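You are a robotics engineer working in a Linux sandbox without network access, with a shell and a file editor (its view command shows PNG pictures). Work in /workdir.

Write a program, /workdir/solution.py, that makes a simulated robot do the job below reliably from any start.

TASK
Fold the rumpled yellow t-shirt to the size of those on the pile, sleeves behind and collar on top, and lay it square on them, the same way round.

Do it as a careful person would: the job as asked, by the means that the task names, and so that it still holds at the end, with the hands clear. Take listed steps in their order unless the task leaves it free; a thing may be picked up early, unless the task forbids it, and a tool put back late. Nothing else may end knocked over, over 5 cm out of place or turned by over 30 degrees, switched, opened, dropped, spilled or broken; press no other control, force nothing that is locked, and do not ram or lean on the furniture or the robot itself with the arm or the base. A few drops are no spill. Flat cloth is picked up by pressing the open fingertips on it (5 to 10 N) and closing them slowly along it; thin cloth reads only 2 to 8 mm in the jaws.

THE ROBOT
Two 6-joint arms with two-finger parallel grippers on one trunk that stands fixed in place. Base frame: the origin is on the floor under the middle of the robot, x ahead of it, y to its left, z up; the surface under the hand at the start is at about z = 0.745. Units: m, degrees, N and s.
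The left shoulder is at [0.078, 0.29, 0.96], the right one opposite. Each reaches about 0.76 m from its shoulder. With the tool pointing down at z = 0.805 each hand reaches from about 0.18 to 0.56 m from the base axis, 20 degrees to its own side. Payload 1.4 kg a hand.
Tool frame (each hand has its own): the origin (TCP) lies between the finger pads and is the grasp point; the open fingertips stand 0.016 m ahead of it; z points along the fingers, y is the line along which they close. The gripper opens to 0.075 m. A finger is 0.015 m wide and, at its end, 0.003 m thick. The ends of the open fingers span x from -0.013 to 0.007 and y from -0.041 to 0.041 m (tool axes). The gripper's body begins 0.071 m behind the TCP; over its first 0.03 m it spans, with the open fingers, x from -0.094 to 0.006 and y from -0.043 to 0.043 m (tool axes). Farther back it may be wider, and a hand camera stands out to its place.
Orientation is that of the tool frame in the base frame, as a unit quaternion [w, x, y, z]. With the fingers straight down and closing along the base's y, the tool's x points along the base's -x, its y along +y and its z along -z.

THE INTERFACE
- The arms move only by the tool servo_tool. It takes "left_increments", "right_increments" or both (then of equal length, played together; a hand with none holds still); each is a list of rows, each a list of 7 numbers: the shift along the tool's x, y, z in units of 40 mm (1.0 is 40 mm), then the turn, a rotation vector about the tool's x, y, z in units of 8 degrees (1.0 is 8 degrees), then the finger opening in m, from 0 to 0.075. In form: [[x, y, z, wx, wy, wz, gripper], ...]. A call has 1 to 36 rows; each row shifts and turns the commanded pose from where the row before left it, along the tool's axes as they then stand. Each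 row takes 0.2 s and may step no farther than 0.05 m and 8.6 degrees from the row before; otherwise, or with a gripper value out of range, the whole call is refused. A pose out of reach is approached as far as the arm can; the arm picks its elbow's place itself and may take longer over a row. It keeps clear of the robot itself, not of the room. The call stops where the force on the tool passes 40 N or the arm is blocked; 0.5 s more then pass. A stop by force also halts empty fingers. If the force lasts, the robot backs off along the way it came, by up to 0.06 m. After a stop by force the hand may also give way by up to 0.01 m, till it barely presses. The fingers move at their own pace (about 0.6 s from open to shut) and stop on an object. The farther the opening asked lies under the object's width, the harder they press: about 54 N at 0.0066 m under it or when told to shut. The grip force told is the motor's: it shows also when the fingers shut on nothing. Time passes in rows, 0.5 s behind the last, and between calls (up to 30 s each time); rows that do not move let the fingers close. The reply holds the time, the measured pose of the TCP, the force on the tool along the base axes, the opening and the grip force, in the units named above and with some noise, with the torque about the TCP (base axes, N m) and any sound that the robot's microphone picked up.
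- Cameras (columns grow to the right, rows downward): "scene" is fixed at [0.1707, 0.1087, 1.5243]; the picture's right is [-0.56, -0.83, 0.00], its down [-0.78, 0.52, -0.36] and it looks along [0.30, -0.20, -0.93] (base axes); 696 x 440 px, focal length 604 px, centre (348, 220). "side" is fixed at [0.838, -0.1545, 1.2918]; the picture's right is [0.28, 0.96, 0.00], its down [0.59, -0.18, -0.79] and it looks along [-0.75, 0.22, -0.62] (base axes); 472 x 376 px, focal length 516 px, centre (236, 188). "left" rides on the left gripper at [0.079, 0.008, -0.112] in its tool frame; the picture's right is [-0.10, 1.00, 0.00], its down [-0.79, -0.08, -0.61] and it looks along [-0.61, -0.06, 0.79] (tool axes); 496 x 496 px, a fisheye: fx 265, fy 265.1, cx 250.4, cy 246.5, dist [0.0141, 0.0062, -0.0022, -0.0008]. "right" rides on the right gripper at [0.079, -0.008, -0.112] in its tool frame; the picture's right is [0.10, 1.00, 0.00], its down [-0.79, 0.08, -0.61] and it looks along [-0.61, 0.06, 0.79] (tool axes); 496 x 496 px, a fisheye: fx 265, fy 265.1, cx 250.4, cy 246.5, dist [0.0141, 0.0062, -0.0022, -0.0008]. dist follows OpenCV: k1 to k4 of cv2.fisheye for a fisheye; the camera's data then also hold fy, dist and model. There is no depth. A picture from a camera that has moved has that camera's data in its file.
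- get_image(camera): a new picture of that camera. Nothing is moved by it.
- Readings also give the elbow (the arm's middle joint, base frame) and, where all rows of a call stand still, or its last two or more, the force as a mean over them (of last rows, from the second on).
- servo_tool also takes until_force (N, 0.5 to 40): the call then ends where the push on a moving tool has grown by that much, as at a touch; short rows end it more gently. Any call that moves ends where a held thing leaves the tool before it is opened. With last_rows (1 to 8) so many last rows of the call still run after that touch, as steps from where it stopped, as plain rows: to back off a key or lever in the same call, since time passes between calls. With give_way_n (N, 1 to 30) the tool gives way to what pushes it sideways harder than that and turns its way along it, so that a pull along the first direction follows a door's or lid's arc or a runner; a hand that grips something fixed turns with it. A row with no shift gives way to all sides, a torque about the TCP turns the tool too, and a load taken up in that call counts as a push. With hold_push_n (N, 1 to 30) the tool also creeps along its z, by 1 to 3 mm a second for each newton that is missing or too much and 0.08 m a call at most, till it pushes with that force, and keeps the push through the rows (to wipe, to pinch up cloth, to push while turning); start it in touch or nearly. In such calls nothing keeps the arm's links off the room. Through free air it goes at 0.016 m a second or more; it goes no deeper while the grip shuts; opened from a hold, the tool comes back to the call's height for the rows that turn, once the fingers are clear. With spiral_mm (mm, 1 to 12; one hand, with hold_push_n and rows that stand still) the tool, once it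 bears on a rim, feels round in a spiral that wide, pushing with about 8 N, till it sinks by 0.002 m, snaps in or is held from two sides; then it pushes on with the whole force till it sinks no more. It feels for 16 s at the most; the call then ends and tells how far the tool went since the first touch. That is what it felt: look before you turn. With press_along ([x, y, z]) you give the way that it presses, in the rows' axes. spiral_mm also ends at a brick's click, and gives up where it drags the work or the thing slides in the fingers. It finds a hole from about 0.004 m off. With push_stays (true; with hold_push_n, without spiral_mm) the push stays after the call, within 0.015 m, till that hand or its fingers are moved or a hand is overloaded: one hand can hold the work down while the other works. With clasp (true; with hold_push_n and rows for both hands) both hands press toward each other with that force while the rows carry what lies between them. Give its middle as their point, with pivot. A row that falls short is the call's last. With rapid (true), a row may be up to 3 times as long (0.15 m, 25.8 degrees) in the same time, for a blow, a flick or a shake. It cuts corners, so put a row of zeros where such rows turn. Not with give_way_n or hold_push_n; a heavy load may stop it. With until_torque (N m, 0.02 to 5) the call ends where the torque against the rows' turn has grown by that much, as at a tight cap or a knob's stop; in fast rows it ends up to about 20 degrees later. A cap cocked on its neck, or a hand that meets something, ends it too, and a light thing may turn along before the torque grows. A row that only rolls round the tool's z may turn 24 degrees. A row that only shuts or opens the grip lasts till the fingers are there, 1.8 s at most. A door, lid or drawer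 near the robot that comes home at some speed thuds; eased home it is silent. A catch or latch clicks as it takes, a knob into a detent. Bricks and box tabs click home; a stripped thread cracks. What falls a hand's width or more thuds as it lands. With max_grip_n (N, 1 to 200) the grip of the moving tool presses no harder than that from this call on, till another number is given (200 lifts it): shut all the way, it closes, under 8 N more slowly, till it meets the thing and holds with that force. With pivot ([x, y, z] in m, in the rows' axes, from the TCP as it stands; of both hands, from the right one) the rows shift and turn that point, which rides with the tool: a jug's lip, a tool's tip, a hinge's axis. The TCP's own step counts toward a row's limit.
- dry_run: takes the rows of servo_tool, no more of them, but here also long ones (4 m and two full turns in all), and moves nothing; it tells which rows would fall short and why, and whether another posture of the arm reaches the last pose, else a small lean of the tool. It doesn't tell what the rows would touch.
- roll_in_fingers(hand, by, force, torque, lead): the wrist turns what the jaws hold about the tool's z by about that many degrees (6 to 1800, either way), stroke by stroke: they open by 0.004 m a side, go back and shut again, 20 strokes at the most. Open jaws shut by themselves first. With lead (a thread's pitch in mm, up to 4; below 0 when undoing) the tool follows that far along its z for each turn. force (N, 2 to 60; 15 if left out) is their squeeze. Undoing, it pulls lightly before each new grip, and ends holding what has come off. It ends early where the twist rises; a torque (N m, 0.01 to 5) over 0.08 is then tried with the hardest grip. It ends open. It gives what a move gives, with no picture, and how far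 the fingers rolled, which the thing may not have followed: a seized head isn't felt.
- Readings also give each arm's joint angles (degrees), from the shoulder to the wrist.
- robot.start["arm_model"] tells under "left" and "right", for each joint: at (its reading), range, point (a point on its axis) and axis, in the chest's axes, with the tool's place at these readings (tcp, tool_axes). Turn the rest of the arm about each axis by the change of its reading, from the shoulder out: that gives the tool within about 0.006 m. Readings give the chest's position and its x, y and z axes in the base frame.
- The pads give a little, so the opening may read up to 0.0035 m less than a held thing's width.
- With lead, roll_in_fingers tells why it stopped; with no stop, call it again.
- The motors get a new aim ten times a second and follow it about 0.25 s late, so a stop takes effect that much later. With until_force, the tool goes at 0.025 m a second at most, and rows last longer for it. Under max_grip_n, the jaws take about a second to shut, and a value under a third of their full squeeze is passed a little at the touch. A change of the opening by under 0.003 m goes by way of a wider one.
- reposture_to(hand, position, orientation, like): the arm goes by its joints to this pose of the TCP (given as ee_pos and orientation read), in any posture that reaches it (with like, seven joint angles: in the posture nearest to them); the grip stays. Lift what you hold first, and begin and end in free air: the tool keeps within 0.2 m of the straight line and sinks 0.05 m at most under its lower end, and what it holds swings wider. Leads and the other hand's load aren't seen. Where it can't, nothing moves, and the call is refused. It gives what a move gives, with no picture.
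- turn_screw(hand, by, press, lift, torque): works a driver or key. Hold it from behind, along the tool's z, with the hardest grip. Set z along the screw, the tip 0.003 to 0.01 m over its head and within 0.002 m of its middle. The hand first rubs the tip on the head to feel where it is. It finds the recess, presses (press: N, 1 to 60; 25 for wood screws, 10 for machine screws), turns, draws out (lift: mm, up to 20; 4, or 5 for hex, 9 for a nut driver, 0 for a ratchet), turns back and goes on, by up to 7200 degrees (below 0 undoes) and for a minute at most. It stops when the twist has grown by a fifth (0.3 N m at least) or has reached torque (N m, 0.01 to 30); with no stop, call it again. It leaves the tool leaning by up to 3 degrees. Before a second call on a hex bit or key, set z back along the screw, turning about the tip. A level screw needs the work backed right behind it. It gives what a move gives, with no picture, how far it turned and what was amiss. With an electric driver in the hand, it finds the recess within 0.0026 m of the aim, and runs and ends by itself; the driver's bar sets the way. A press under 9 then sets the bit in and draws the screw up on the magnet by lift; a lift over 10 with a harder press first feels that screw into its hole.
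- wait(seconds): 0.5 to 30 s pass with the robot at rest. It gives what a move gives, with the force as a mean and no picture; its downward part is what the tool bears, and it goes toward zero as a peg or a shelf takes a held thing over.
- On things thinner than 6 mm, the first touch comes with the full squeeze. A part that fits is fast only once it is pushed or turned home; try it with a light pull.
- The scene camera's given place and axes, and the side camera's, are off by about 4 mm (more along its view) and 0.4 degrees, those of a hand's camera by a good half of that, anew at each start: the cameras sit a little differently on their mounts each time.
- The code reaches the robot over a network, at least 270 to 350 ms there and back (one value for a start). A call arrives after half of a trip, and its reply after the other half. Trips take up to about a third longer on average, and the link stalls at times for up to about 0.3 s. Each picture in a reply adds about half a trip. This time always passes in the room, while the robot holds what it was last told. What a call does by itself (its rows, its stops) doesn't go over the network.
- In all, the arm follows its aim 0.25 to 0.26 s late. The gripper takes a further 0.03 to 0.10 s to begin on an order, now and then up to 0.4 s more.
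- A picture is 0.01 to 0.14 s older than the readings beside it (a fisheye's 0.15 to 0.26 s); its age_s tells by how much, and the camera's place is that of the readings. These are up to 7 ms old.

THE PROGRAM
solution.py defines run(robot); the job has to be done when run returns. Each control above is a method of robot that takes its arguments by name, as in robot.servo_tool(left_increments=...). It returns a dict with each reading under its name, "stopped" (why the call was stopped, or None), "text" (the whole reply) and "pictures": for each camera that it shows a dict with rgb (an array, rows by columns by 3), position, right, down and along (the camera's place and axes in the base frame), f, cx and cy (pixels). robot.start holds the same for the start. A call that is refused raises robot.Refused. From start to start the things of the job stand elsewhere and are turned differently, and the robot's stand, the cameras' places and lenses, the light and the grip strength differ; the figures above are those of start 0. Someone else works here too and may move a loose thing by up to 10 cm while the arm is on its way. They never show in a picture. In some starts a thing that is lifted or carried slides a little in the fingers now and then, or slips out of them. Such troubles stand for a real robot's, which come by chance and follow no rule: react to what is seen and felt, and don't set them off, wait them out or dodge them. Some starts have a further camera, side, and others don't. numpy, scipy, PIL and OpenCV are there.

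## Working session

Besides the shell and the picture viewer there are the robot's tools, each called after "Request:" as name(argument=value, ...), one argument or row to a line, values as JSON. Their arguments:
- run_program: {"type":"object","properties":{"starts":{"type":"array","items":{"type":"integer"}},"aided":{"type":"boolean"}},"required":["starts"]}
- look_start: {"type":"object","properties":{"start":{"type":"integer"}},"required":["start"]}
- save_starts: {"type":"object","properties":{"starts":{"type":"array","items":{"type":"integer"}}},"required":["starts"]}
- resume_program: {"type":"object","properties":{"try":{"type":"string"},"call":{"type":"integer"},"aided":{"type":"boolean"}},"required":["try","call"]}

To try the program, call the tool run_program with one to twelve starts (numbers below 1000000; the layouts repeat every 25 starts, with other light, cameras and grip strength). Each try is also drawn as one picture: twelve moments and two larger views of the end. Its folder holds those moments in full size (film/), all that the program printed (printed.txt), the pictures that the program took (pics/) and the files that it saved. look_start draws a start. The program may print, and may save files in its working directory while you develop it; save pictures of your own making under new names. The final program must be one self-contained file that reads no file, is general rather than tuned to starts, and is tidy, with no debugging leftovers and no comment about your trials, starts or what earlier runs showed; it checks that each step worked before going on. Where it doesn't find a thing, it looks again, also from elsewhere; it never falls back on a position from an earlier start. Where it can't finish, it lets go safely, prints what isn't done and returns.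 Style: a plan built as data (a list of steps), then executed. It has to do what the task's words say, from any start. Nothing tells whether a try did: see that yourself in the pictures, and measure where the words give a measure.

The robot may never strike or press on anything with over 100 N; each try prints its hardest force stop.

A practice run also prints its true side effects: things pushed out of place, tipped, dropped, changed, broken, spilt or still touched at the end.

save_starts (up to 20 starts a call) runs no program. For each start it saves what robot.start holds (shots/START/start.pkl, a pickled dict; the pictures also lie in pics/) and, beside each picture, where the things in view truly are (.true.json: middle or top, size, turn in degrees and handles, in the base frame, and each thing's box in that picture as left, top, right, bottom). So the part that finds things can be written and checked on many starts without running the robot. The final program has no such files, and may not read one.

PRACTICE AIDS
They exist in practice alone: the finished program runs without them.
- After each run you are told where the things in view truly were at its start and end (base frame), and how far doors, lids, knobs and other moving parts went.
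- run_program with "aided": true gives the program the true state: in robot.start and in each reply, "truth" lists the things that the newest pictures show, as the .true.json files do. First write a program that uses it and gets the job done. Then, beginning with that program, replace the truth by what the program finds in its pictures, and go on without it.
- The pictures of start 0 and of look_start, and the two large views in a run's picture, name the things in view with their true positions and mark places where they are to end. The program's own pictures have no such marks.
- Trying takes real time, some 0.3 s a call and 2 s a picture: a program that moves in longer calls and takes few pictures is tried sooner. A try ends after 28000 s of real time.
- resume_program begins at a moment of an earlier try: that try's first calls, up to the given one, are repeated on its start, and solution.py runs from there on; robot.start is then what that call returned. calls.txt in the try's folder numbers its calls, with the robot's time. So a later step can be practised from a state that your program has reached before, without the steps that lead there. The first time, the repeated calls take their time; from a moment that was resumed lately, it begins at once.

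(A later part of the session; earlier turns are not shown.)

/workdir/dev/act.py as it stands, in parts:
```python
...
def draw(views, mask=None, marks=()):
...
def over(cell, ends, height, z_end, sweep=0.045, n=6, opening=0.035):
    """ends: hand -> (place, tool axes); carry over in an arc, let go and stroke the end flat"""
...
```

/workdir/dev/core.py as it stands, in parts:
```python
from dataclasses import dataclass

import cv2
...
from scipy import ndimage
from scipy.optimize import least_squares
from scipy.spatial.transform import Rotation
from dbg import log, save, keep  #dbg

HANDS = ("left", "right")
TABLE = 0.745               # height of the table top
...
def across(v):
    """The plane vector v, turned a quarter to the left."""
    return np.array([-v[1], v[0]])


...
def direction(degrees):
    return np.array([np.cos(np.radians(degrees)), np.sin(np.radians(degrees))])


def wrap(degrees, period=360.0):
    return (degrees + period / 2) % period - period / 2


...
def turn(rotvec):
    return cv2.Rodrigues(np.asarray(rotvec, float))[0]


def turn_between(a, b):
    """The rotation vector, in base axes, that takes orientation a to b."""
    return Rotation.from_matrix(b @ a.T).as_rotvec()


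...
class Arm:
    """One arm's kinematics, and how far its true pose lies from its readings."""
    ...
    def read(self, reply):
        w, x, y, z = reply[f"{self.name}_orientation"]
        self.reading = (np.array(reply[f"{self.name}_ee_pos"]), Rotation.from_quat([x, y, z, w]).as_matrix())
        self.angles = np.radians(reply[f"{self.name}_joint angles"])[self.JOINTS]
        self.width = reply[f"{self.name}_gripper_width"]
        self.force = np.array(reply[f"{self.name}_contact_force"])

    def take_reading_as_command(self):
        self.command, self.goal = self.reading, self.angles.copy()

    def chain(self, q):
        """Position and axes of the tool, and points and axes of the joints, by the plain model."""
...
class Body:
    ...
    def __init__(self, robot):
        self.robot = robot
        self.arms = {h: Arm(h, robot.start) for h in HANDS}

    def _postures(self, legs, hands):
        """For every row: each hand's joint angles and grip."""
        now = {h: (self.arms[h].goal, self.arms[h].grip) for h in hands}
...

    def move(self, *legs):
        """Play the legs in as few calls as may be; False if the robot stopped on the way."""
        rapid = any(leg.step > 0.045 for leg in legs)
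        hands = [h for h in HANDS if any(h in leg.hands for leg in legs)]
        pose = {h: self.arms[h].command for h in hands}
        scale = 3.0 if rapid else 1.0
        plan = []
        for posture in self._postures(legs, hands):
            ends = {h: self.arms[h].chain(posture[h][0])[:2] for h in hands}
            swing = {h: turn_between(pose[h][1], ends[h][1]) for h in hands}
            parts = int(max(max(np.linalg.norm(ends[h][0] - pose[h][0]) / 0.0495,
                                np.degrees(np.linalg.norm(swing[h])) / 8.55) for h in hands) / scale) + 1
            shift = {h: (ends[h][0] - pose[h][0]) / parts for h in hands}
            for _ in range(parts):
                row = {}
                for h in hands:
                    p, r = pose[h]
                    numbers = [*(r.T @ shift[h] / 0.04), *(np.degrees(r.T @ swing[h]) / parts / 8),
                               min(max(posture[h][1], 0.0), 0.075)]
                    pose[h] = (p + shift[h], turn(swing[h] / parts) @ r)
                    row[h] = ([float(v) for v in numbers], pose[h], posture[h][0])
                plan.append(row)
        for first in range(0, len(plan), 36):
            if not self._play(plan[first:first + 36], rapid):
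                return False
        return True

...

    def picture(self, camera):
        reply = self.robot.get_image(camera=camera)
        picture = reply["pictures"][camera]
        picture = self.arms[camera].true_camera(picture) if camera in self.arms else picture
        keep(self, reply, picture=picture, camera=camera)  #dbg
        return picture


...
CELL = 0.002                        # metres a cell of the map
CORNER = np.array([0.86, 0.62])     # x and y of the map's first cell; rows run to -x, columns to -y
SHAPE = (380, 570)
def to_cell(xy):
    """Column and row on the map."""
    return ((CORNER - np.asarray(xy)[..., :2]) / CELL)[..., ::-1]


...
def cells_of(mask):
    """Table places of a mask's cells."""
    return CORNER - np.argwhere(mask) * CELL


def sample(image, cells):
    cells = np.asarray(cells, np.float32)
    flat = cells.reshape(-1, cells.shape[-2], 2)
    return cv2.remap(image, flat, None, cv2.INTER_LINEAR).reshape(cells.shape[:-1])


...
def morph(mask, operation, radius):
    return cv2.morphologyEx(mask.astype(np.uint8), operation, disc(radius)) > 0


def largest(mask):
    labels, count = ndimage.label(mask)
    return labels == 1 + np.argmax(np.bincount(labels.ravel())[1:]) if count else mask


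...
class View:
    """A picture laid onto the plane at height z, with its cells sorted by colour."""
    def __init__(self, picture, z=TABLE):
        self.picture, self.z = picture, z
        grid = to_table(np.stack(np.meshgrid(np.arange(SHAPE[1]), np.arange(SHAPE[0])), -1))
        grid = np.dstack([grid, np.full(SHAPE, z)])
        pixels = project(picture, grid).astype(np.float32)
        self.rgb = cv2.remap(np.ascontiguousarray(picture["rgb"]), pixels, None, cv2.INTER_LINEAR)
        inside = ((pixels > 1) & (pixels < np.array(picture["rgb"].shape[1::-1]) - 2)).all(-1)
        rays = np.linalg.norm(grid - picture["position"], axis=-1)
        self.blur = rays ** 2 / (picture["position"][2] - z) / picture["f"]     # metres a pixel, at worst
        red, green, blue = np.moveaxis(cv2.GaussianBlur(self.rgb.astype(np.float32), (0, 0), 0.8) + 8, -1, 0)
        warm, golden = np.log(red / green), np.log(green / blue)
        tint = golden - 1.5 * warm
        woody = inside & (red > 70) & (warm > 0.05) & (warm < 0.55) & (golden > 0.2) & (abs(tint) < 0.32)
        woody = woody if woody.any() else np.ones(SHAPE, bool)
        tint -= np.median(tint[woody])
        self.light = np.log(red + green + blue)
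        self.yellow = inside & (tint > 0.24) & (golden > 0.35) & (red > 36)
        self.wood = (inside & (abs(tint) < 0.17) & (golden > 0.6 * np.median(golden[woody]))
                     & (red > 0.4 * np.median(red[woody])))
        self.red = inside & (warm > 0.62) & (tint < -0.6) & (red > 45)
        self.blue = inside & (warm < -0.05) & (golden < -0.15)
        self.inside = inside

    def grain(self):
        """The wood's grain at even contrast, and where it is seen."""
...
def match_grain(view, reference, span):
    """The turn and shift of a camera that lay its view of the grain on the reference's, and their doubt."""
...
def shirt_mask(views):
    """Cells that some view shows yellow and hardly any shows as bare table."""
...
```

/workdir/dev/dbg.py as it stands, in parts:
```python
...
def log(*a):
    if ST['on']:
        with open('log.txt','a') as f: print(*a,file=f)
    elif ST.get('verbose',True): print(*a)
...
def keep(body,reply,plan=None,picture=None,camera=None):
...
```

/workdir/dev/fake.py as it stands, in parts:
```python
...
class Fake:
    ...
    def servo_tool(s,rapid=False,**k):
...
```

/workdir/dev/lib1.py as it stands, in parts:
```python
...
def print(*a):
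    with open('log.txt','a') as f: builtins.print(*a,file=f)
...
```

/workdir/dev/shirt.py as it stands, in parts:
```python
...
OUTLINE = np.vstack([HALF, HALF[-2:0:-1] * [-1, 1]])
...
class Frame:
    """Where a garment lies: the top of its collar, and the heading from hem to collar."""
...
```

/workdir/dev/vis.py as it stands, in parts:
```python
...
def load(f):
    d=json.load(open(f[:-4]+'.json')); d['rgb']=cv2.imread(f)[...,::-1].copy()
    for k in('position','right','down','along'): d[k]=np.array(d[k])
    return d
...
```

```bash
cd /workdir; grep -v "axes\|pic \|saved" runs/017_start26/log.txt | cut -c1-250; COLS=4 SC=0.9 python3 dev/surv.py 017 26
```

```text
#48 [18s cpu0.8 t=136.4] n=13 | l [0.551, 0.272, 0.76] e[11, 2, 17] F[4, 1, 6] w1.7 | r [0.562, -0.009, 0.763] e[17, 8, 22] F[3, 2, 4] w4.1
#49 [48s cpu1.0 t=141.1] n=18 | l [0.654, 0.258, 1.188] e[-5, -2, 4] F[2, 0, 3] w1.7 | r [0.661, -0.025, 1.176] e[1, 1, -7] F[6, 3, 3] w4.1
   truth [[0.662, 0.253, 1.173], [0.676, -0.019, 1.166], [0.663, -0.07, 0.821], [0.674, 0.277, 0.839]] neck [0.651, 0.113, 0.763] open 0.19 top 1.196
#51 [92s cpu1.3 t=147.5] n=24 | l [0.25, 0.263, 0.853] e[-2, 0, -3] F[1, 1, -3] w35.3 | r [0.251, -0.027, 0.85] e[-1, -4, -6] F[0, 0, -2] w35.0
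#52 [94s cpu1.3 t=149.1] n=4 | l [0.369, 0.372, 1.1] e[-1, 2, 0] F[-3, -2, -3] w0.0 | r [0.37, -0.159, 1.101] e[0, 1, 1] F[-4, -2, -4] w0.0
   truth [[0.292, 0.258, 0.756], [0.274, -0.021, 0.759], [0.62, -0.111, 0.75], [0.624, 0.312, 0.753]] neck [0.644, 0.082, 0.747] open 0.87 top 0.778
fit Frame(top=array([0.68931505, 0.08994312]), head=np.float64(-3.09928469333488)) 0.896857811904373
#56 [115s cpu1.8 t=155.2] n=13 | l [0.308, 0.25, 0.762] e[12, -3, 12] F[-2, 1, 14] w3.1 | r [0.289, -0.024, 0.762] e[8, 6, 14] F[-2, -3, 10] w2.6
#57 [150s cpu2.1 t=160.5] n=21 | l [0.229, 0.277, 1.188] e[-2, -2, -1] F[0, -2, 3] w2.9 | r [0.188, -0.01, 1.185] e[1, -1, -2] F[0, 2, 2] w2.6
   truth [[0.24, 0.276, 1.188], [0.198, 0.003, 1.189], [0.18, -0.013, 0.835], [0.216, 0.314, 0.857]] neck [0.249, 0.146, 0.773] open 0.18 top 1.202
#59 [187s cpu2.4 t=166.3] n=21 | l [0.663, 0.213, 0.866] e[6, 1, 14] F[-8, 0, 0] w34.6 | r [0.606, -0.076, 0.844] e[-1, 0, -10] F[5, 2, -2] w35.0
#60 [190s cpu2.4 t=168.2] n=5 | l [0.372, 0.367, 1.099] e[2, -3, -1] F[3, 2, 4] w0.0 | r [0.371, -0.162, 1.099] e[1, -2, -1] F[1, 1, 1] w0.0
   truth [[0.675, 0.205, 0.757], [0.606, -0.08, 0.75], [0.263, -0.083, 0.759], [0.38, 0.351, 0.753]] neck [0.251, 0.157, 0.747] open 0.91 top 0.775
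fit Frame(top=array([0.23265717, 0.1677052 ]), head=np.float64(165.72135250654583)) 0.9034969918349807
#64 [207s cpu2.9 t=173.9] n=14 | l [0.656, 0.211, 0.761] e[14, 3, 21] F[5, 0, 4] w2.9
#65 [232s cpu3.0 t=178.9] n=20 | l [0.371, 0.37, 1.094] e[1, 0, -6] F[5, 0, 4] w0.0
#66 [243s cpu3.1 t=182.9] n=15 | r [0.586, -0.06, 0.763] e[12, 4, 23] F[-7, -5, 5] w2.9
#67 [269s cpu3.3 t=187.8] n=19 | r [0.371, -0.162, 1.1] e[1, -2, 0] F[-2, 0, -4] w0.0
#68 [270s cpu3.3 t=188.8] n=1 | l [0.371, 0.37, 1.095] e[1, 0, -5] F[1, 0, 0] w0.0 | r [0.372, -0.163, 1.1] e[2, -3, 0] F[-1, 0, -2] w0.0
   truth [[0.651, 0.097, 0.762], [0.627, 0.032, 0.762], [0.299, -0.097, 0.757], [0.397, 0.348, 0.753]] neck [0.257, 0.15, 0.749] open 0.8 top 0.773
cuff (np.float64(-0.21032306661830713), np.float64(0.15547438833739766))
cuff (np.float64(0.2179130300062799), np.float64(0.1745471553472917))
#72 [291s cpu3.7 t=194.9] n=14 | l [0.437, 0.317, 0.759] e[6, 4, 12] F[4, 1, 6] w2.9
#73 [322s cpu3.8 t=201.2] n=27 | l [0.373, 0.371, 1.094] e[3, 1, -6] F[-3, -2, -5] w0.0
#74 [340s cpu3.8 t=205.6] n=15 | r [0.358, -0.068, 0.761] e[5, -1, 13] F[-3, -4, 6] w2.6
#75 [375s cpu4.0 t=212.1] n=27 | r [0.375, -0.158, 1.095] e[5, 2, -5] F[-3, -2, -4] w0.0
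#76 [377s cpu4.0 t=213.2] n=1 | l [0.372, 0.371, 1.095] e[2, 1, -5] F[0, 0, -2] w0.0 | r [0.375, -0.159, 1.096] e[5, 1, -4] F[0, 0, -2] w0.0
   truth [[0.648, 0.096, 0.754], [0.621, 0.043, 0.758], [0.362, 0.101, 0.771], [0.372, 0.172, 0.761]] neck [0.257, 0.15, 0.747] open 0.53 top 0.781
   truth [[0.648, 0.096, 0.754], [0.621, 0.043, 0.758], [0.362, 0.101, 0.771], [0.372, 0.172, 0.761]] neck [0.257, 0.15, 0.747] open 0.53 top 0.781
strip [-0.08940223  0.08063979] 0.44230717704873074
#81 [406s cpu4.6 t=219.9] n=14 | l [0.672, 0.14, 0.76] e[17, -2, 24] F[6, 1, 4] w3.1 | r [0.636, 0.001, 0.765] e[16, 4, 27] F[-1, 0, 4] w3.1
   truth [[0.684, 0.095, 0.753], [0.641, 0.026, 0.766], [0.383, 0.098, 0.771], [0.397, 0.168, 0.76]] neck [0.272, 0.154, 0.747] open 0.56 top 0.778
#84 [469s cpu4.9 t=226.9] n=24 | l [0.269, 0.247, 0.851] e[-4, -1, -3] F[0, -1, -3] w35.0 | r [0.23, 0.073, 0.847] e[1, -3, -8] F[-1, -3, -2] w34.8
#85 [474s cpu5.0 t=228.8] n=4 | l [0.368, 0.369, 1.1] e[-2, -1, 0] F[0, 0, -1] w0.0 | r [0.369, -0.165, 1.103] e[-1, -5, 3] F[-3, -2, -2] w0.0
   truth [[0.29, 0.223, 0.754], [0.276, 0.074, 0.754], [0.377, 0.1, 0.765], [0.394, 0.168, 0.759]] neck [0.272, 0.154, 0.747] open 0.31 top 0.786
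   truth [[0.29, 0.223, 0.754], [0.276, 0.074, 0.754], [0.377, 0.1, 0.765], [0.394, 0.168, 0.759]] neck [0.272, 0.154, 0.747] open 0.31 top 0.786
package [-0.10746532  0.10184579] 0.24833387352321287 0.25238665602889065 0.22060283312558
#90 [515s cpu5.4 t=235.5] n=14 | l [0.478, 0.191, 0.765] e[7, -2, 18] F[2, 1, 8] w4.6 | r [0.443, 0.046, 0.768] e[12, 10, 23] F[3, 2, 8] w7.2
   truth [[0.316, 0.239, 0.755], [0.292, 0.073, 0.756], [0.392, 0.101, 0.767], [0.408, 0.168, 0.757]] neck [0.287, 0.156, 0.747] open 0.29 top 0.786
Frame(top=array([ 0.51749689, -0.24352344]), head=17.0)
#94 [577s cpu5.6 t=239.9] n=9 | l [0.357, 0.223, 1.01] e[0, -1, -4] F[3, 0, 1] w4.1 | r [0.319, 0.064, 1.005] e[2, 0, -8] F[-1, -2, -4] w7.0
   truth [[0.327, 0.224, 0.817], [0.305, 0.064, 0.818], [0.335, 0.115, 0.902], [0.352, 0.176, 0.9]] neck [0.376, 0.139, 0.789] open 0.1 top 1.018
#97 [630s cpu5.8 t=244.9] n=15 | l [0.483, -0.162, 1.033] e[-5, -3, -2] F[-6, 4, -2] w4.1 | r [0.545, -0.318, 1.045] e[5, 4, 1] F[-10, 1, -7] w6.7
   truth [[0.458, -0.196, 0.848], [0.538, -0.34, 0.859], [0.521, -0.278, 0.94], [0.491, -0.229, 0.934]] neck [0.522, -0.252, 0.829] open 0.1 top 1.052
#100 [686s cpu6.0 t=250.0] n=15 | l [0.303, -0.223, 0.827] e[6, -2, 10] F[-2, 5, 2] w3.8 | r [0.349, -0.379, 0.818] e[5, 3, -2] F[4, 0, 0] w6.7
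   truth [[0.429, -0.176, 0.789], [0.495, -0.373, 0.772], [0.427, -0.296, 0.791], [0.412, -0.255, 0.811]] neck [0.521, -0.255, 0.786] open 0.3 top 0.832
#103 [725s cpu6.1 t=253.4] n=7 | l [0.272, -0.228, 0.895] e[4, 0, -5] F[0, 3, -2] w49.9 | r [0.317, -0.388, 0.901] e[2, 3, -4] F[-2, 1, -3] w50.2
#104 [730s cpu6.1 t=256.2] n=9 | l [0.37, 0.37, 1.1] e[0, 0, 0] F[-3, -3, -6] w0.0 | r [0.424, -0.418, 1.045] e[4, 2, -5] F[-3, 0, -3] w50.2
   truth [[0.429, -0.175, 0.789], [0.494, -0.363, 0.76], [0.427, -0.296, 0.791], [0.412, -0.256, 0.81]] neck [0.52, -0.253, 0.787] open 0.32 top 0.825
```

View /workdir/pics/v.jpg

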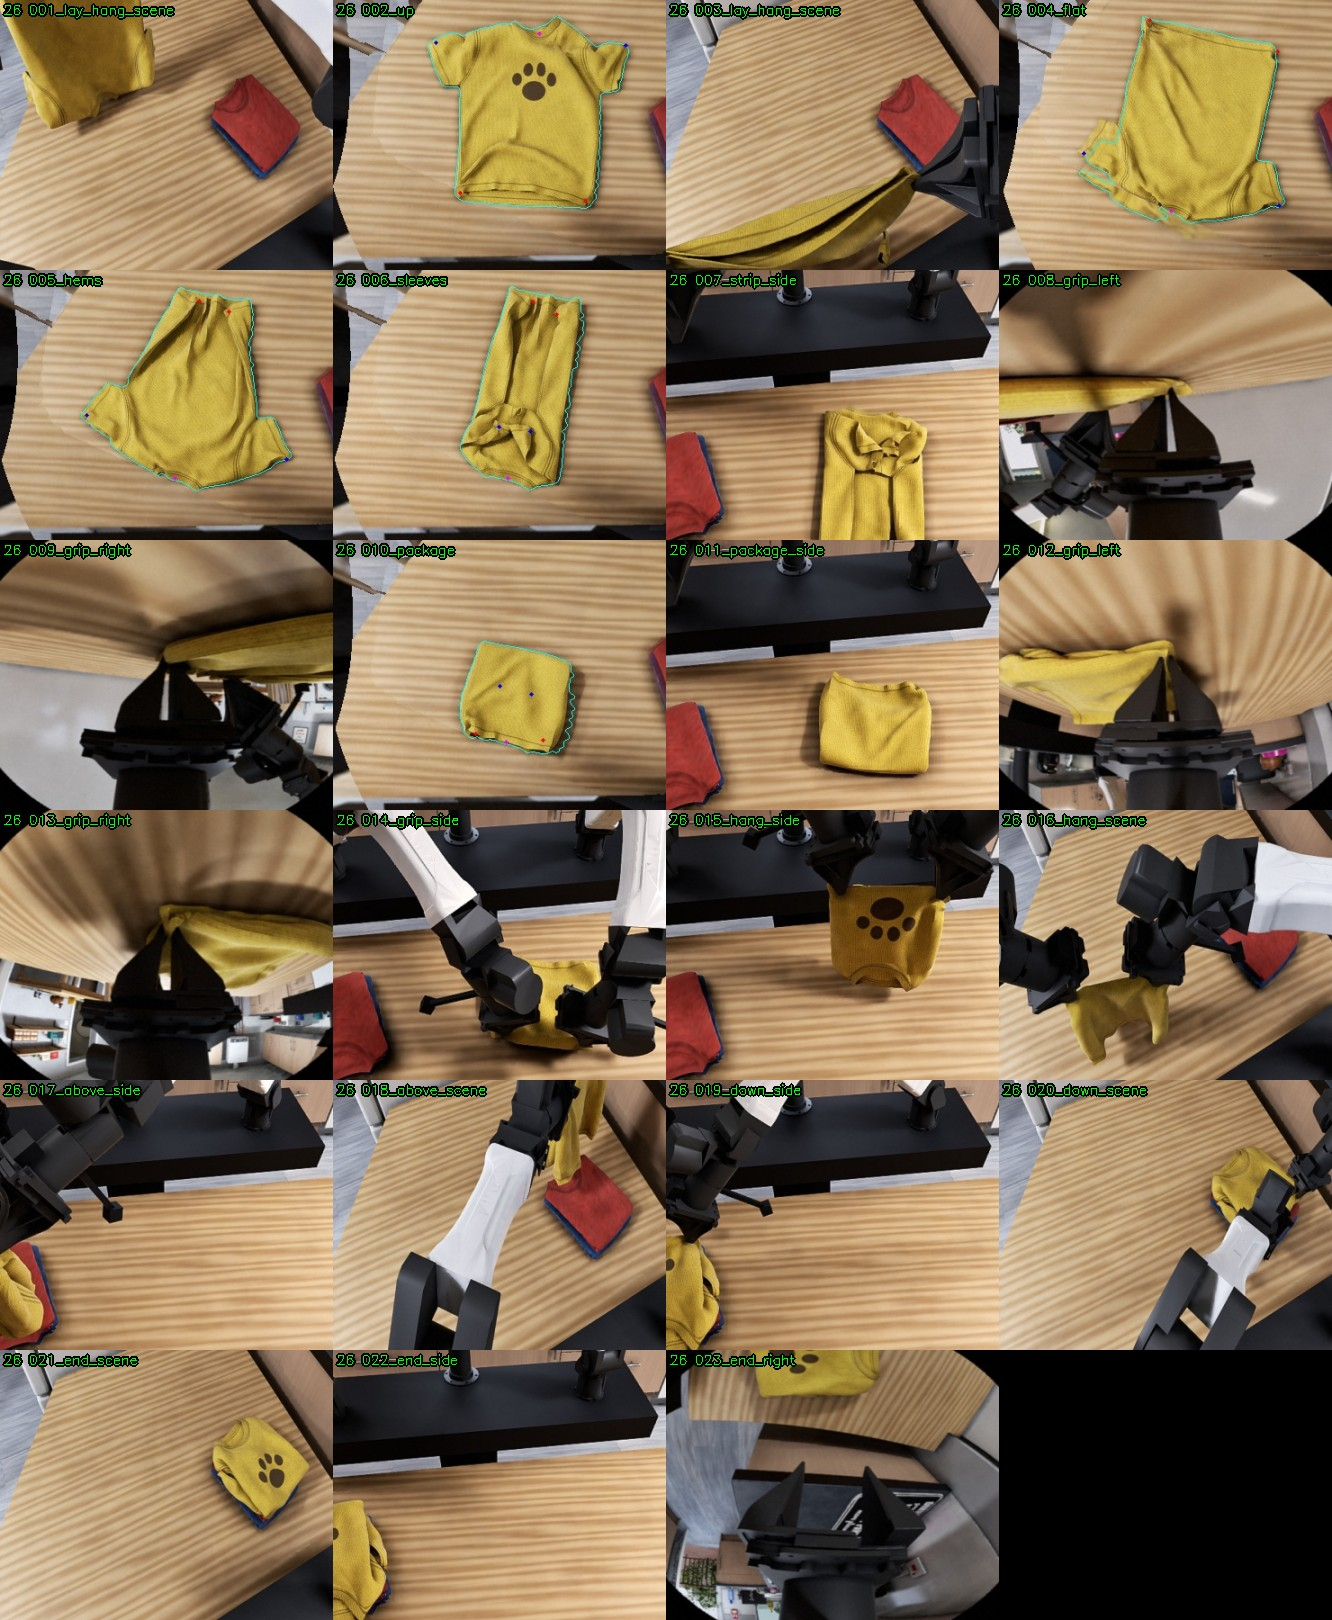

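```bash
cd /workdir; python3 - <<'E'
import cv2,numpy as np
d='runs/017_start26/'
def crop(f,b,s): 
    im=cv2.imread(d+f)[b[0]:b[1],b[2]:b[3]]; return cv2.resize(im,s,interpolation=cv2.INTER_CUBIC)
S=(440,440)
ims=[crop('d021_end_scene.jpg',(90,310,420,640),S),crop('d015_hang_side.jpg',(70,290,200,420),S),crop('d016_hang_scene.jpg',(220,440,110,330+40),S),
 crop('d007_strip_side.jpg',(160,376,180,396),S),crop('d011_package_side.jpg',(150,370,180,400),S),crop('d018_above_scene.jpg',(0,300,380,680),S)]
cv2.imwrite('pics/v.jpg',np.vstack([np.hstack(ims[:3]),np.hstack(ims[3:])]))
E
```

```text
(no output)
```

View /workdir/pics/v.jpg

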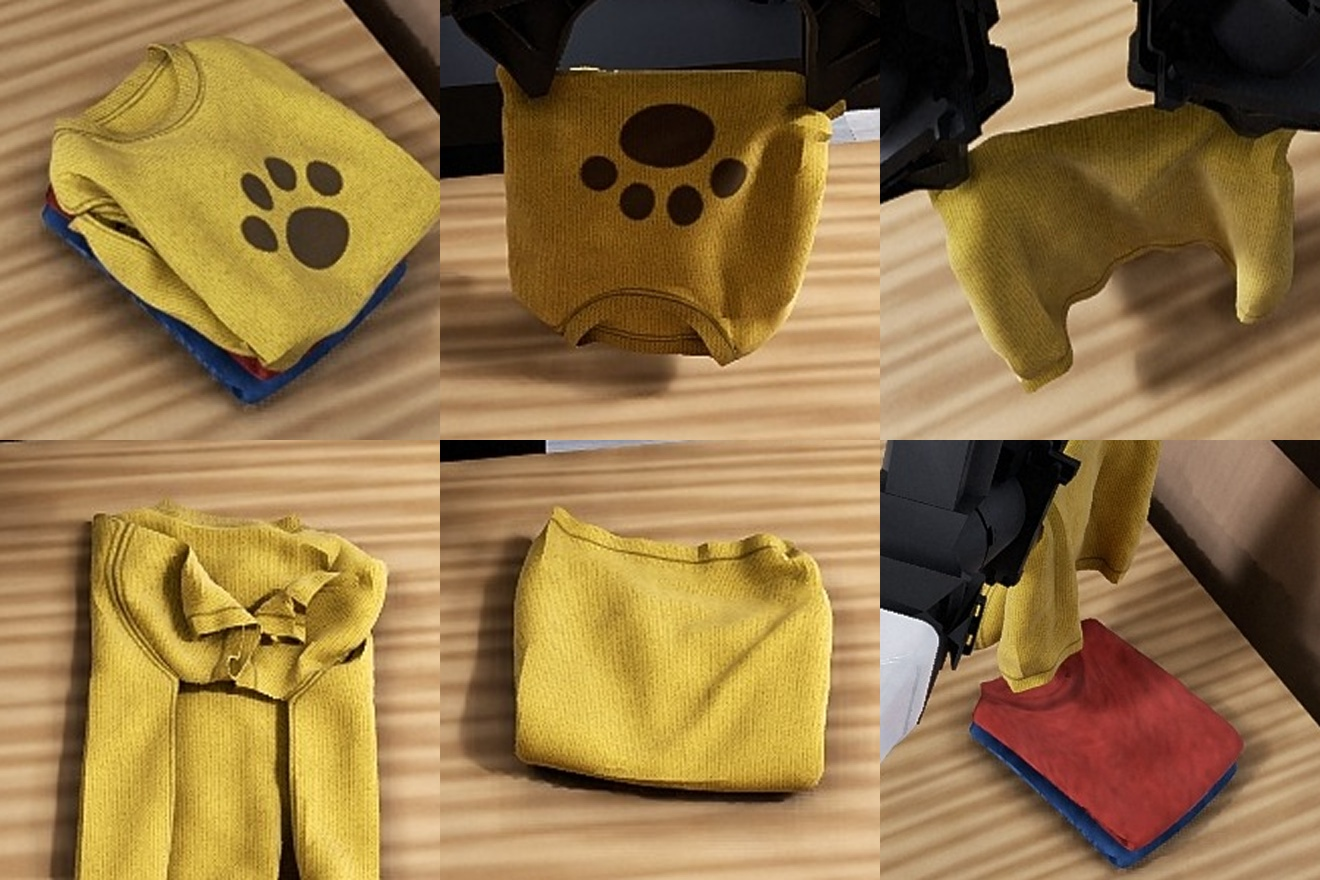

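```bash
cd /workdir/dev; cp ../solution.py exp017.py; cat > load.py <<'E'
import glob,pickle,os,re
from core import *
def surveys(d):
    fs=sorted(glob.glob(f'/workdir/runs/{d}/p[0-9]*.pkl')); P={int(re.search(r'p(\d+)\.pkl',f).group(1)):f for f in fs}
    for n in P:
        if n+1 in P and n+2 in P:
            ps=[pickle.load(open(P[n+i],'rb')) for i in range(3)]
            if [p['camera'] for p in ps]==['scene','left','right']: yield n,ps
E
cat >> shirt.py <<'E'


CENTRE = np.array([0.0, 0.2])


def cut(polygon, normal, offset):
    """The part of a polygon on the near side of a line."""
    beyond, kept = polygon @ normal - offset, []
    for a, b, from_a, from_b in zip(polygon, np.roll(polygon, -1, 0), beyond, np.roll(beyond, -1)):
        if from_a <= 0:
            kept.append(a)
        if from_a * from_b < 0:
            kept.append(a + (b - a) * from_a / (from_a - from_b))
    return np.array(kept).reshape(-1, 2)


@dataclass
class Lie:
    """A shirt that lies flat but for one fold: all beyond a line is turned over."""
    frame: Frame
    way: float          # heading of the line's normal, in the shirt's own measures
    offset: float       # from the shirt's centre to the line

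    def _line(self):
        normal = direction(self.way)
        return normal, self.offset + CENTRE @ normal

    def place(self, points):
        normal, offset = self._line()
        beyond = np.maximum(np.asarray(points) @ normal - offset, 0.0)
        return self.frame.place(*(points - 2 * np.multiply.outer(beyond, normal)).T)

    def parts(self):
        normal, offset = self._line()
        return [self.place(part) for part in (cut(OUTLINE, normal, offset), cut(OUTLINE, -normal, -offset)) if len(part) > 2]

    def shape(self, shrink=1):
        canvas = np.zeros((SHAPE[0] // shrink, SHAPE[1] // shrink), np.uint8)
        for part in self.parts():
            cv2.fillPoly(canvas, [np.round(to_cell(part) * 16 / shrink).astype(np.int32)], 1, shift=4)
        return canvas > 0

    def single(self, point):
        """Whether this point of the shirt lies neither on nor under another part of it."""
        normal, offset = self._line()
        twin = point - 2 * (point @ normal - offset) * normal
        return cv2.pointPolygonTest(OUTLINE.astype(np.float32), tuple(map(float, twin)), True) < -0.01


def overlap(a, b):
    return np.count_nonzero(a & b) / max(np.count_nonzero(a | b), 1)


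def fit_folded(mask):
    """The once-folded shirts that best explain the mask, each with the share that it has in common with it."""
    coarse, middle, area = mask[::2, ::2], cells_of(mask).mean(0), np.count_nonzero(mask)
    heads, guesses = np.arange(0, 360, 10), []
    turns = np.array([[direction(-h), across(direction(-h))] for h in heads])
    home = Frame(np.array([0.7, 0.05]), 0.0)
    for way in range(0, 360, 15):
        for offset in np.arange(0.0, 0.26, 0.025):
            points = CORNER - np.argwhere(Lie(home, way, offset).shape(5)) * 5 * CELL
            centre, size = points.mean(0), 25 * len(points) * 0.93
            placed = middle + np.einsum("hij,pj->hpi", turns, points[::3] - centre)
            common = sample(mask.astype(np.float32), to_cell(placed)).mean(1) * size
            best = np.argmax(common)
            guesses.append((common[best] / (size + area - common[best]),
                            [*(middle + turns[best] @ (home.top - centre)), heads[best], way, offset]))
    guesses.sort(key=lambda guess: -guess[0])

    def lie(x):
        return Lie(Frame(np.array(x[:2]), wrap(x[2])), x[3], x[4])

    seeds, fits = [], []
    for _, x in guesses:
        marks = lie(x).place(OUTLINE)
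        if len(seeds) < 10 and all(np.abs(marks - other).max() > 0.07 for other in seeds):
            seeds.append(marks)
            simplex = np.vstack([x, x + np.diag([0.012, 0.012, 4.0, 7.0, 0.012])])
            fit = minimize(lambda v: -overlap(lie(v).shape(2), coarse), x, method="Nelder-Mead",
                           options=dict(initial_simplex=simplex, maxfev=160))
            fits.append((-fit.fun, lie(fit.x)))
    return sorted(fits, key=lambda fit: -fit[0])
E
sed -i 's/from scipy.optimize import least_squares/from scipy.optimize import least_squares, minimize/' core.py
cat > t6.py <<'E'
import sys,time
from act import *
from shirt import *
from load import *
ims=[]
for d in sys.argv[1:]:
    for n,ps in surveys(d):
        views=[View(p['picture'],TABLE+0.003) for p in ps]; mask=shirt_mask(views); dbg.ST['truth']=ps[-1]['truth']
        area=mask.sum()*CELL**2
        if area<0.06: continue
        t=time.time(); fits=fit_folded(mask); im=draw(views,mask)
        for part in fits[0][1].parts(): cv2.polylines(im,[np.round(to_cell(part)).astype(np.int32)],True,(0,0,255),1)
        im=np.ascontiguousarray(im[70:370,40:410])
        cv2.putText(im,f"{d[-2:]}/{n} A{area:.3f} "+' '.join(f'{f[0]:.2f}' for f in fits[:4]),(3,14),0,0.45,(0,0,0),2)
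        print(d,n,round(area,3),round(time.time()-t,1),[(round(f[0],2),round(f[1].way),round(f[1].offset,2)) for f in fits[:4]])
        ims.append(im)
ims+=[np.zeros_like(ims[0])]*(-len(ims)%4)
cv2.imwrite('../pics/v.jpg',np.vstack([np.hstack(ims[i:i+4]) for i in range(0,len(ims),4)])[...,::-1])
E
python3 t6.py 008_start25 008_start26 008_start30 008_start31 008_start32 008_start35
```

```text
008_start25 53 0.086 0.8 [(np.float64(0.82), 36, np.float64(0.06)), (np.float64(0.81), 35, np.float64(0.07)), (np.float64(0.8), 44, np.float64(0.06)), (np.float64(0.79), 242, np.float64(0.05))]
008_start26 28 0.061 0.8 [(np.float64(0.75), 179, np.float64(0.0)), (np.float64(0.74), 181, np.float64(-0.0)), (np.float64(0.71), 59, np.float64(0.0)), (np.float64(0.71), 138, np.float64(0.0))]
008_start26 35 0.096 0.9 [(np.float64(0.94), 131, np.float64(0.06)), (np.float64(0.91), 124, np.float64(0.07)), (np.float64(0.88), 121, np.float64(0.08)), (np.float64(0.87), 278, np.float64(0.04))]
008_start26 45 0.11 0.9 [(np.float64(0.95), 270, np.float64(0.09)), (np.float64(0.94), 272, np.float64(0.09)), (np.float64(0.94), 272, np.float64(0.09)), (np.float64(0.94), 273, np.float64(0.09))]
008_start32 28 0.066 0.6 [(np.float64(0.79), 107, np.float64(0.0)), (np.float64(0.78), 72, np.float64(0.01)), (np.float64(0.77), 138, np.float64(0.02)), (np.float64(0.77), 60, np.float64(0.0))]
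008_start32 35 0.079 0.8 [(np.float64(0.86), 33, np.float64(0.03)), (np.float64(0.85), 116, np.float64(-0.0)), (np.float64(0.85), 235, np.float64(0.01)), (np.float64(0.84), 232, np.float64(0.02))]
008_start32 45 0.066 0.7 [(np.float64(0.73), 35, np.float64(0.04)), (np.float64(0.73), 243, np.float64(0.02)), (np.float64(0.72), 40, np.float64(0.04)), (np.float64(0.72), 119, np.float64(-0.02))]
008_start35 28 0.065 0.8 [(np.float64(0.78), 74, np.float64(0.0)), (np.float64(0.78), 0, np.float64(0.0)), (np.float64(0.77), 81, np.float64(0.02)), (np.float64(0.77), 104, np.float64(0.01))]
008_start35 35 0.077 0.9 [(np.float64(0.85), 20, np.float64(0.03)), (np.float64(0.84), 231, np.float64(0.02)), (np.float64(0.84), 233, np.float64(0.02)), (np.float64(0.83), 132, np.float64(-0.02))]
008_start35 45 0.067 0.8 [(np.float64(0.74), 244, np.float64(0.01)), (np.float64(0.74), 42, np.float64(0.03)), (np.float64(0.74), 118, np.float64(-0.01)), (np.float64(0.74), 253, np.float64(0.0))]
```

View /workdir/pics/v.jpg

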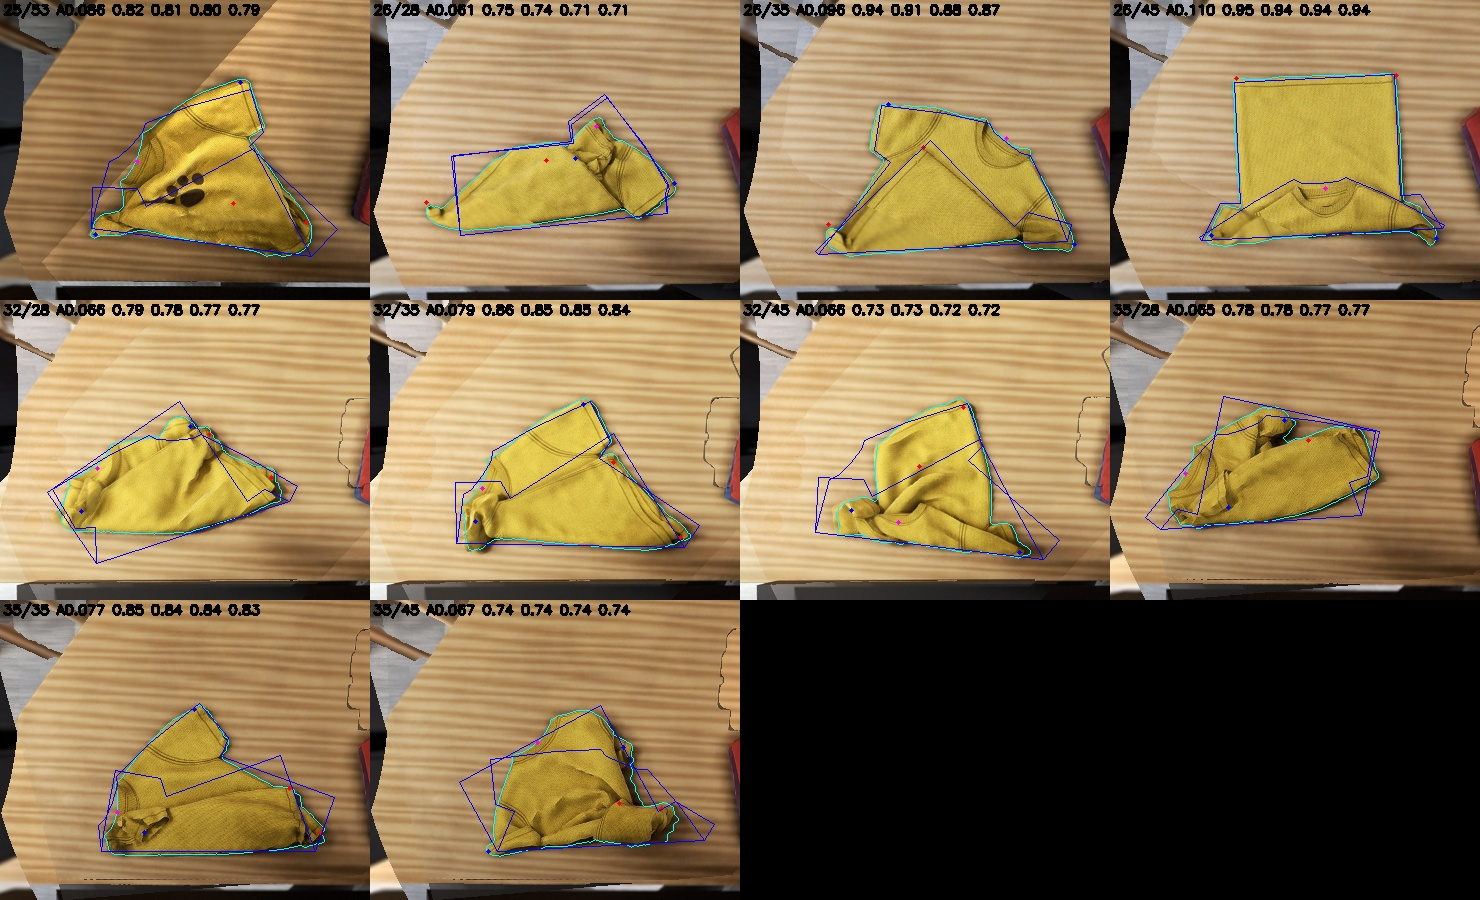

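```bash
cd /workdir/dev; cat > t7.py <<'E'
import sys
from act import *
from load import *
d,k=sys.argv[1],int(sys.argv[2])
n,ps=[s for s in surveys(d) if s[0]==k][0]
views=[View(p['picture'],TABLE+0.003) for p in ps]
top=[cv2.resize(p['picture']['rgb'],(470,400)) for p in ps]
mid=[v.rgb[40:380,20:490] for v in views]
bot=[(np.dstack([v.yellow*255+v.red*128,v.yellow*255+v.wood*90,v.blue*255+v.wood*90]).astype(np.uint8))[40:380,20:490] for v in views]
cv2.imwrite('../pics/v.jpg',np.vstack([np.hstack(r) for r in (top,mid,bot)])[...,::-1])
E
python3 -c "
from load import *
print([n for n,_ in surveys('017_start26')])"; python3 t7.py 017_start26 61
```

```text
[53, 61, 69, 77, 86]
```

View /workdir/pics/v.jpg

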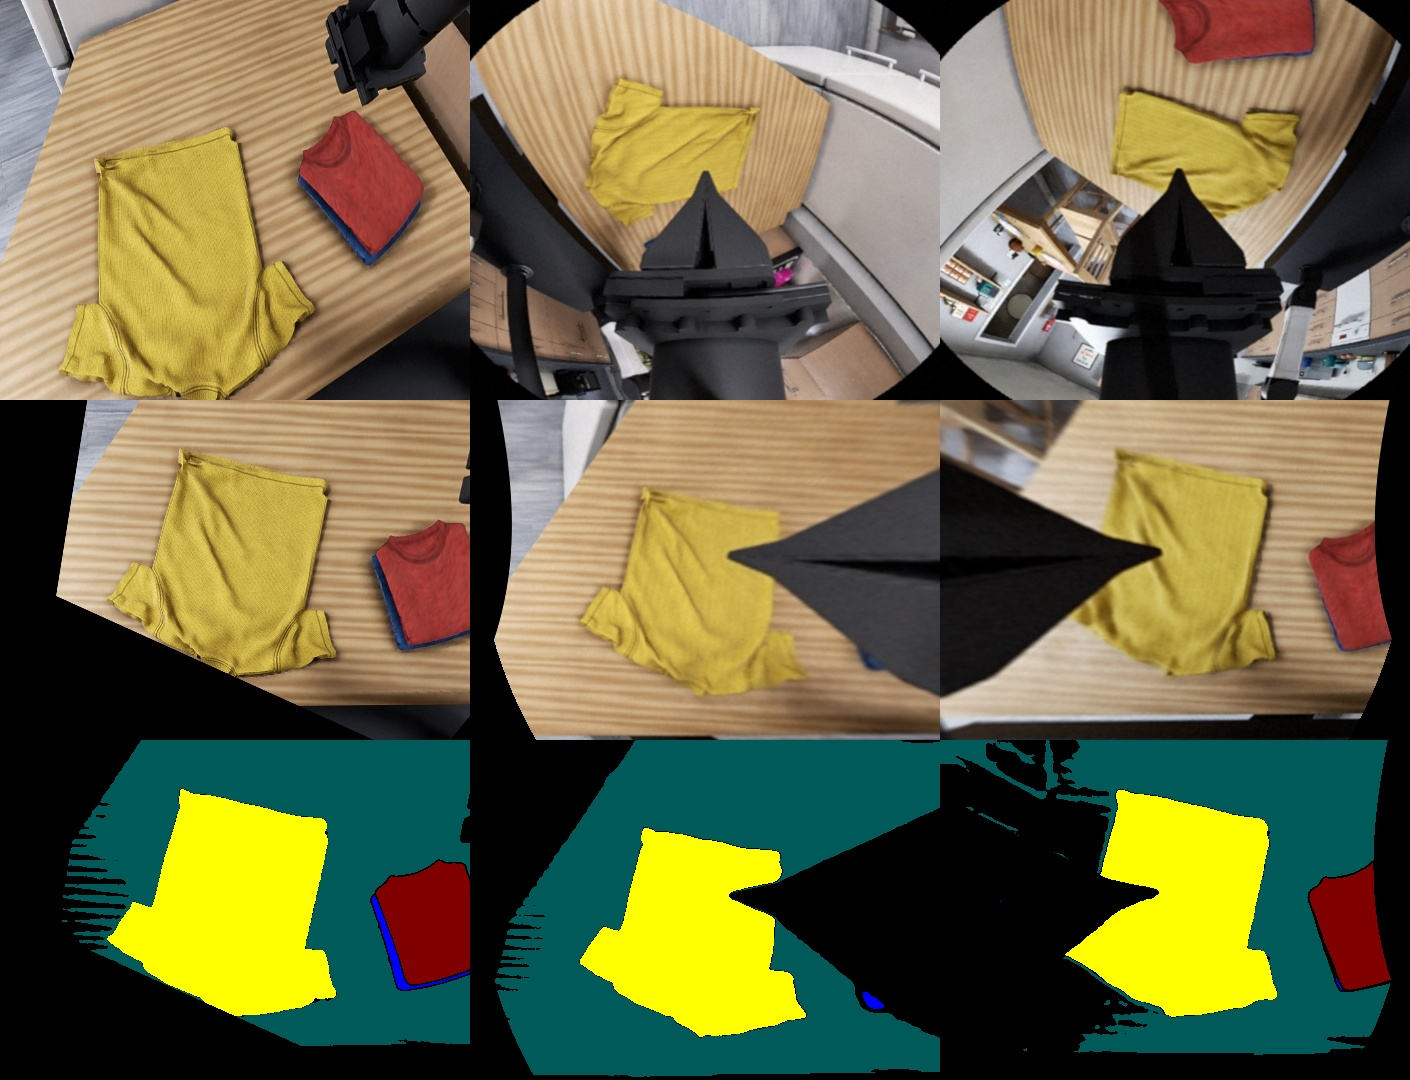

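```bash
cd /workdir/dev; cat > t8.py <<'E'
import sys
from act import *
from load import *
for d in sys.argv[1:]:
  for n,ps in surveys(d):
    ref=View(ps[0]['picture']).grain(); out=[]
    for p in ps[1:]:
        v=View(p['picture']); dbg.ST['verbose']=False
        f=match_grain(v,ref,8.4)
        out.append(f"{p['camera']} q={np.degrees(p['angles'][p['camera']]).round(0)[3:]} along={p['picture']['along'].round(3)} age={p['picture'].get('age_s')} fix={None if f is None else (np.degrees(f[0][:3]).round(1),(f[0][3:]*1000).round())}")
    print(d,n); print('   '+'\n   '.join(out))
E
python3 t8.py 017_start26 016_start26
```

```text
017_start26 53
   left q=[  82.   76. -101.] along=[ 0.192 -0.742 -0.642] age=0.168 fix=(array([-0.1, -0.2, -0.2]), array([-1., -2., -2.]))
   right q=[ 77.  90. -58.] along=[ 0.177  0.754 -0.632] age=0.186 fix=(array([ 0. , -0.1,  0.2]), array([-1.,  3., -1.]))
017_start26 61
   left q=[  83.   76. -100.] along=[ 0.177 -0.75  -0.638] age=0.166 fix=(array([ 0.7, -5.5, -0.2]), array([-0.,  3., 25.]))
   right q=[ 77.  91. -57.] along=[ 0.189  0.753 -0.63 ] age=0.201 fix=(array([ 0. , -0.1, -0. ]), array([-1.,  1., -1.]))
017_start26 69
   left q=[  82.   76. -100.] along=[ 0.184 -0.741 -0.646] age=0.17 fix=(array([-0.1, -0.1,  0.1]), array([-1., -1., -1.]))
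   right q=[ 78.  91. -58.] along=[ 0.186  0.745 -0.64 ] age=0.208 fix=(array([-0.1, -0. ,  0.1]), array([-1.,  2., -1.]))
017_start26 77
   left q=[  82.   76. -100.] along=[ 0.184 -0.743 -0.643] age=0.167 fix=(array([-0.2, -0.1, -0.2]), array([-0.,  3., -2.]))
   right q=[ 77.  91. -58.] along=[ 0.179  0.745 -0.643] age=0.182 fix=(array([-0. , -0. ,  0.1]), array([-1.,  2., -2.]))
017_start26 86
   left q=[  82.   75. -101.] along=[ 0.182 -0.749 -0.638] age=0.165 fix=(array([-0.2, -0.2, -0.1]), array([-1., -4., -2.]))
   right q=[ 77.  90. -58.] along=[ 0.187  0.755 -0.629] age=0.193 fix=(array([ 0.1, -0.2,  0.1]), array([-1.,  1., -2.]))
016_start26 55
   left q=[ 83.  76. -99.] along=[ 0.19  -0.748 -0.636] age=0.188 fix=(array([-0. , -1.4, -0.1]), array([-1.,  1.,  4.]))
   right q=[ 77.  90. -58.] along=[ 0.176  0.748 -0.64 ] age=0.206 fix=(array([ 0.1, -0. , -0.2]), array([-1.,  2., -1.]))
016_start26 63
   left q=[  82.   76. -100.] along=[ 0.182 -0.746 -0.641] age=0.188 fix=(array([-0.2, -0.3, -0.1]), array([-0.,  2., -3.]))
   right q=[ 78.  91. -58.] along=[ 0.185  0.746 -0.639] age=0.183 fix=(array([-0.2, -0. ,  0. ]), array([-1.,  3., -1.]))
```

```bash
cd /workdir/dev; cp core.py core_v1.py; cp shirt.py shirt_v1.py; python3 - <<'E'
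s=open('core.py').read()
a=s.index("    def move(self, *legs):"); b=s.index("    def picture(self, camera):")
s=s[:a]+'''    def _rows(self, legs):
        """For every row and hand: the seven numbers, the pose then commanded, and the joint angles."""
        hands = [h for h in HANDS if any(h in leg.hands for leg in legs)]
        pose = {h: self.arms[h].command for h in hands}
        rows = []
        for posture in self._postures(legs, hands):
            ends = {h: self.arms[h].chain(posture[h][0])[:2] for h in hands}
            swing = {h: turn_between(pose[h][1], ends[h][1]) for h in hands}
            parts = int(max(max(np.linalg.norm(ends[h][0] - pose[h][0]) / 0.148,
                                np.degrees(np.linalg.norm(swing[h])) / 25.5) for h in hands)) + 1
            shift = {h: (ends[h][0] - pose[h][0]) / parts for h in hands}
            for _ in range(parts):
                rows.append({})
                for h in hands:
                    p, r = pose[h]
                    numbers = [*(r.T @ shift[h] / 0.04), *(np.degrees(r.T @ swing[h]) / parts / 8),
                               min(max(posture[h][1], 0.0), 0.075)]
                    pose[h] = (p + shift[h], turn(swing[h] / parts) @ r)
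                    rows[-1][h] = ([float(v) for v in numbers], pose[h], posture[h][0])
        return rows

    @staticmethod
    def _increments(rows):
        return {f"{h}_increments": [row[h][0] for row in rows] for h in rows[0]}

    def can(self, *legs):
        """Whether the arms get through these legs without meeting each other or the trunk."""
        text = self.robot.dry_run(**self._increments(self._rows(legs)[:36]))["text"]
        ST['calls'] += 1; log(f"#{ST['calls']} dry", text[:300].replace('\\n', ' / '))  #dbg
        return not re.search(r"row \\d+:", text)

    def move(self, *legs):
        """Play the legs in as few calls as may be."""
        rows = self._rows(legs)
        for first in range(0, len(rows), 36):
            batch = rows[first:first + 36]
            increments = self._increments(batch)
            steps = np.vstack(list(increments.values()))
            rapid = np.linalg.norm(steps[:, :3], axis=1).max() > 1.24 or np.linalg.norm(steps[:, 3:6], axis=1).max() > 1.07
            reply = self.robot.servo_tool(**increments, rapid=bool(rapid))
            self._read(reply)
            for h, (numbers, command, goal) in batch[-1].items():
                self.arms[h].command, self.arms[h].goal, self.arms[h].grip = command, goal, numbers[6]
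            keep(self, reply, batch)  #dbg
            if reply["stopped"] or "out of reach" in reply["text"]:
                for h in batch[-1]:
                    self.arms[h].take_reading_as_command()
                    self.adrift.add(h)
                raise Trouble(reply["stopped"] or "a pose was out of reach")

    def _read(self, reply):
        self.time = reply["time_s"]
        for arm in self.arms.values():
            arm.read(reply)

    def settle(self):
        """After a call that was cut short the commanded pose is unknown: set it anew, in free air."""
        for h in sorted(self.adrift):
            arm = self.arms[h]
            arm.take_reading_as_command()
            x, y, z, w = Rotation.from_matrix(arm.command[1]).as_quat().tolist()
            try:
                self._read(self.robot.reposture_to(hand=h, position=arm.command[0].tolist(), orientation=[w, x, y, z]))
                ST['calls'] += 1; log(f"#{ST['calls']} reposture", h, ((arm.reading[0] - arm.command[0]) * 1000).round())  #dbg
            except self.robot.Refused as refusal:
                print(f"The {h} hand's pose was not set anew: {refusal}")
        self.adrift.clear()

'''+s[b:]
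s=s.replace('''        self.arms = {h: Arm(h, robot.start) for h in HANDS}
''','''        self.arms = {h: Arm(h, robot.start) for h in HANDS}
        self.time = robot.start["time_s"]
        self.adrift = set()
''')
s=s.replace('''@dataclass
class To:''','''class Trouble(Exception):
    """A step went wrong; the hands may still hold something."""


@dataclass
class To:''')
s=s.replace("from dataclasses import dataclass\n","import re\nfrom dataclasses import dataclass\n").replace("from dbg import log, save, keep  #dbg","from dbg import log, save, keep, ST  #dbg")
s=s.replace('''        self.blue = inside & (warm < -0.05) & (golden < -0.15)
''','''        self.blue = inside & (warm < -0.05) & (golden < -0.15)
        self.brown = inside & ~self.yellow & (warm > 0.05) & (golden > 0.12) & (red < 0.62 * np.median(red[woody]))
''')
open('core.py','w').write(s)
E
grep -n "dry_run" -A3 ../runs/015_start0/calls.txt | head -5; cat > t9.py <<'E'
import sys,json,glob
from core import *
from load import *
from PIL import Image
for d in sorted(glob.glob('../runs/00[78]_*')):
    for n,ps in list(surveys(d.split('/')[-1]))[:1]:
        v=View(ps[0]['picture'],0.778); m=largest(morph(v.red,cv2.MORPH_OPEN,0.006))
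        rect=cv2.minAreaRect(cells_of(m).astype(np.float32)); print(d,np.round(rect[0],3),np.round(rect[1],3),round(rect[2],1),round(m.sum()*CELL**2,4))
E
python3 t9.py
```

```text
3:3 3.3 s dry_run
4:4 3.6 s dry_run
5:5 3.9 s dry_run
6:6 4.2 s dry_run
7:7 4.6 s dry_run
../runs/007_start0 [ 0.357 -0.277] [0.179 0.219] 74.7 0.0363
../runs/007_start1 [ 0.409 -0.292] [0.222 0.184] 18.4 0.038
../runs/007_start10 [ 0.346 -0.272] [0.22 0.18] 10.9 0.0368
../runs/007_start5 [ 0.427 -0.295] [0.222 0.182] -0.0 0.0328
../runs/007_start6 [ 0.404 -0.289] [0.22  0.182] 6.3 0.0371
../runs/007_start7 [ 0.395 -0.284] [0.181 0.219] 76.0 0.0368
../runs/008_start25 [ 0.363 -0.276] [0.179 0.218] 74.1 0.0328
../runs/008_start26 [ 0.406 -0.272] [0.217 0.178] 19.3 0.0359
../runs/008_start30 [ 0.413 -0.282] [0.166 0.172] 0.0 0.0201
../runs/008_start31 [ 0.376 -0.289] [0.179 0.179] 7.4 0.0294
../runs/008_start32 [ 0.329 -0.221] [0.086 0.046] 90.0 0.003
../runs/008_start35 [ 0.349 -0.28 ] [0.221 0.181] 10.3 0.0371
```

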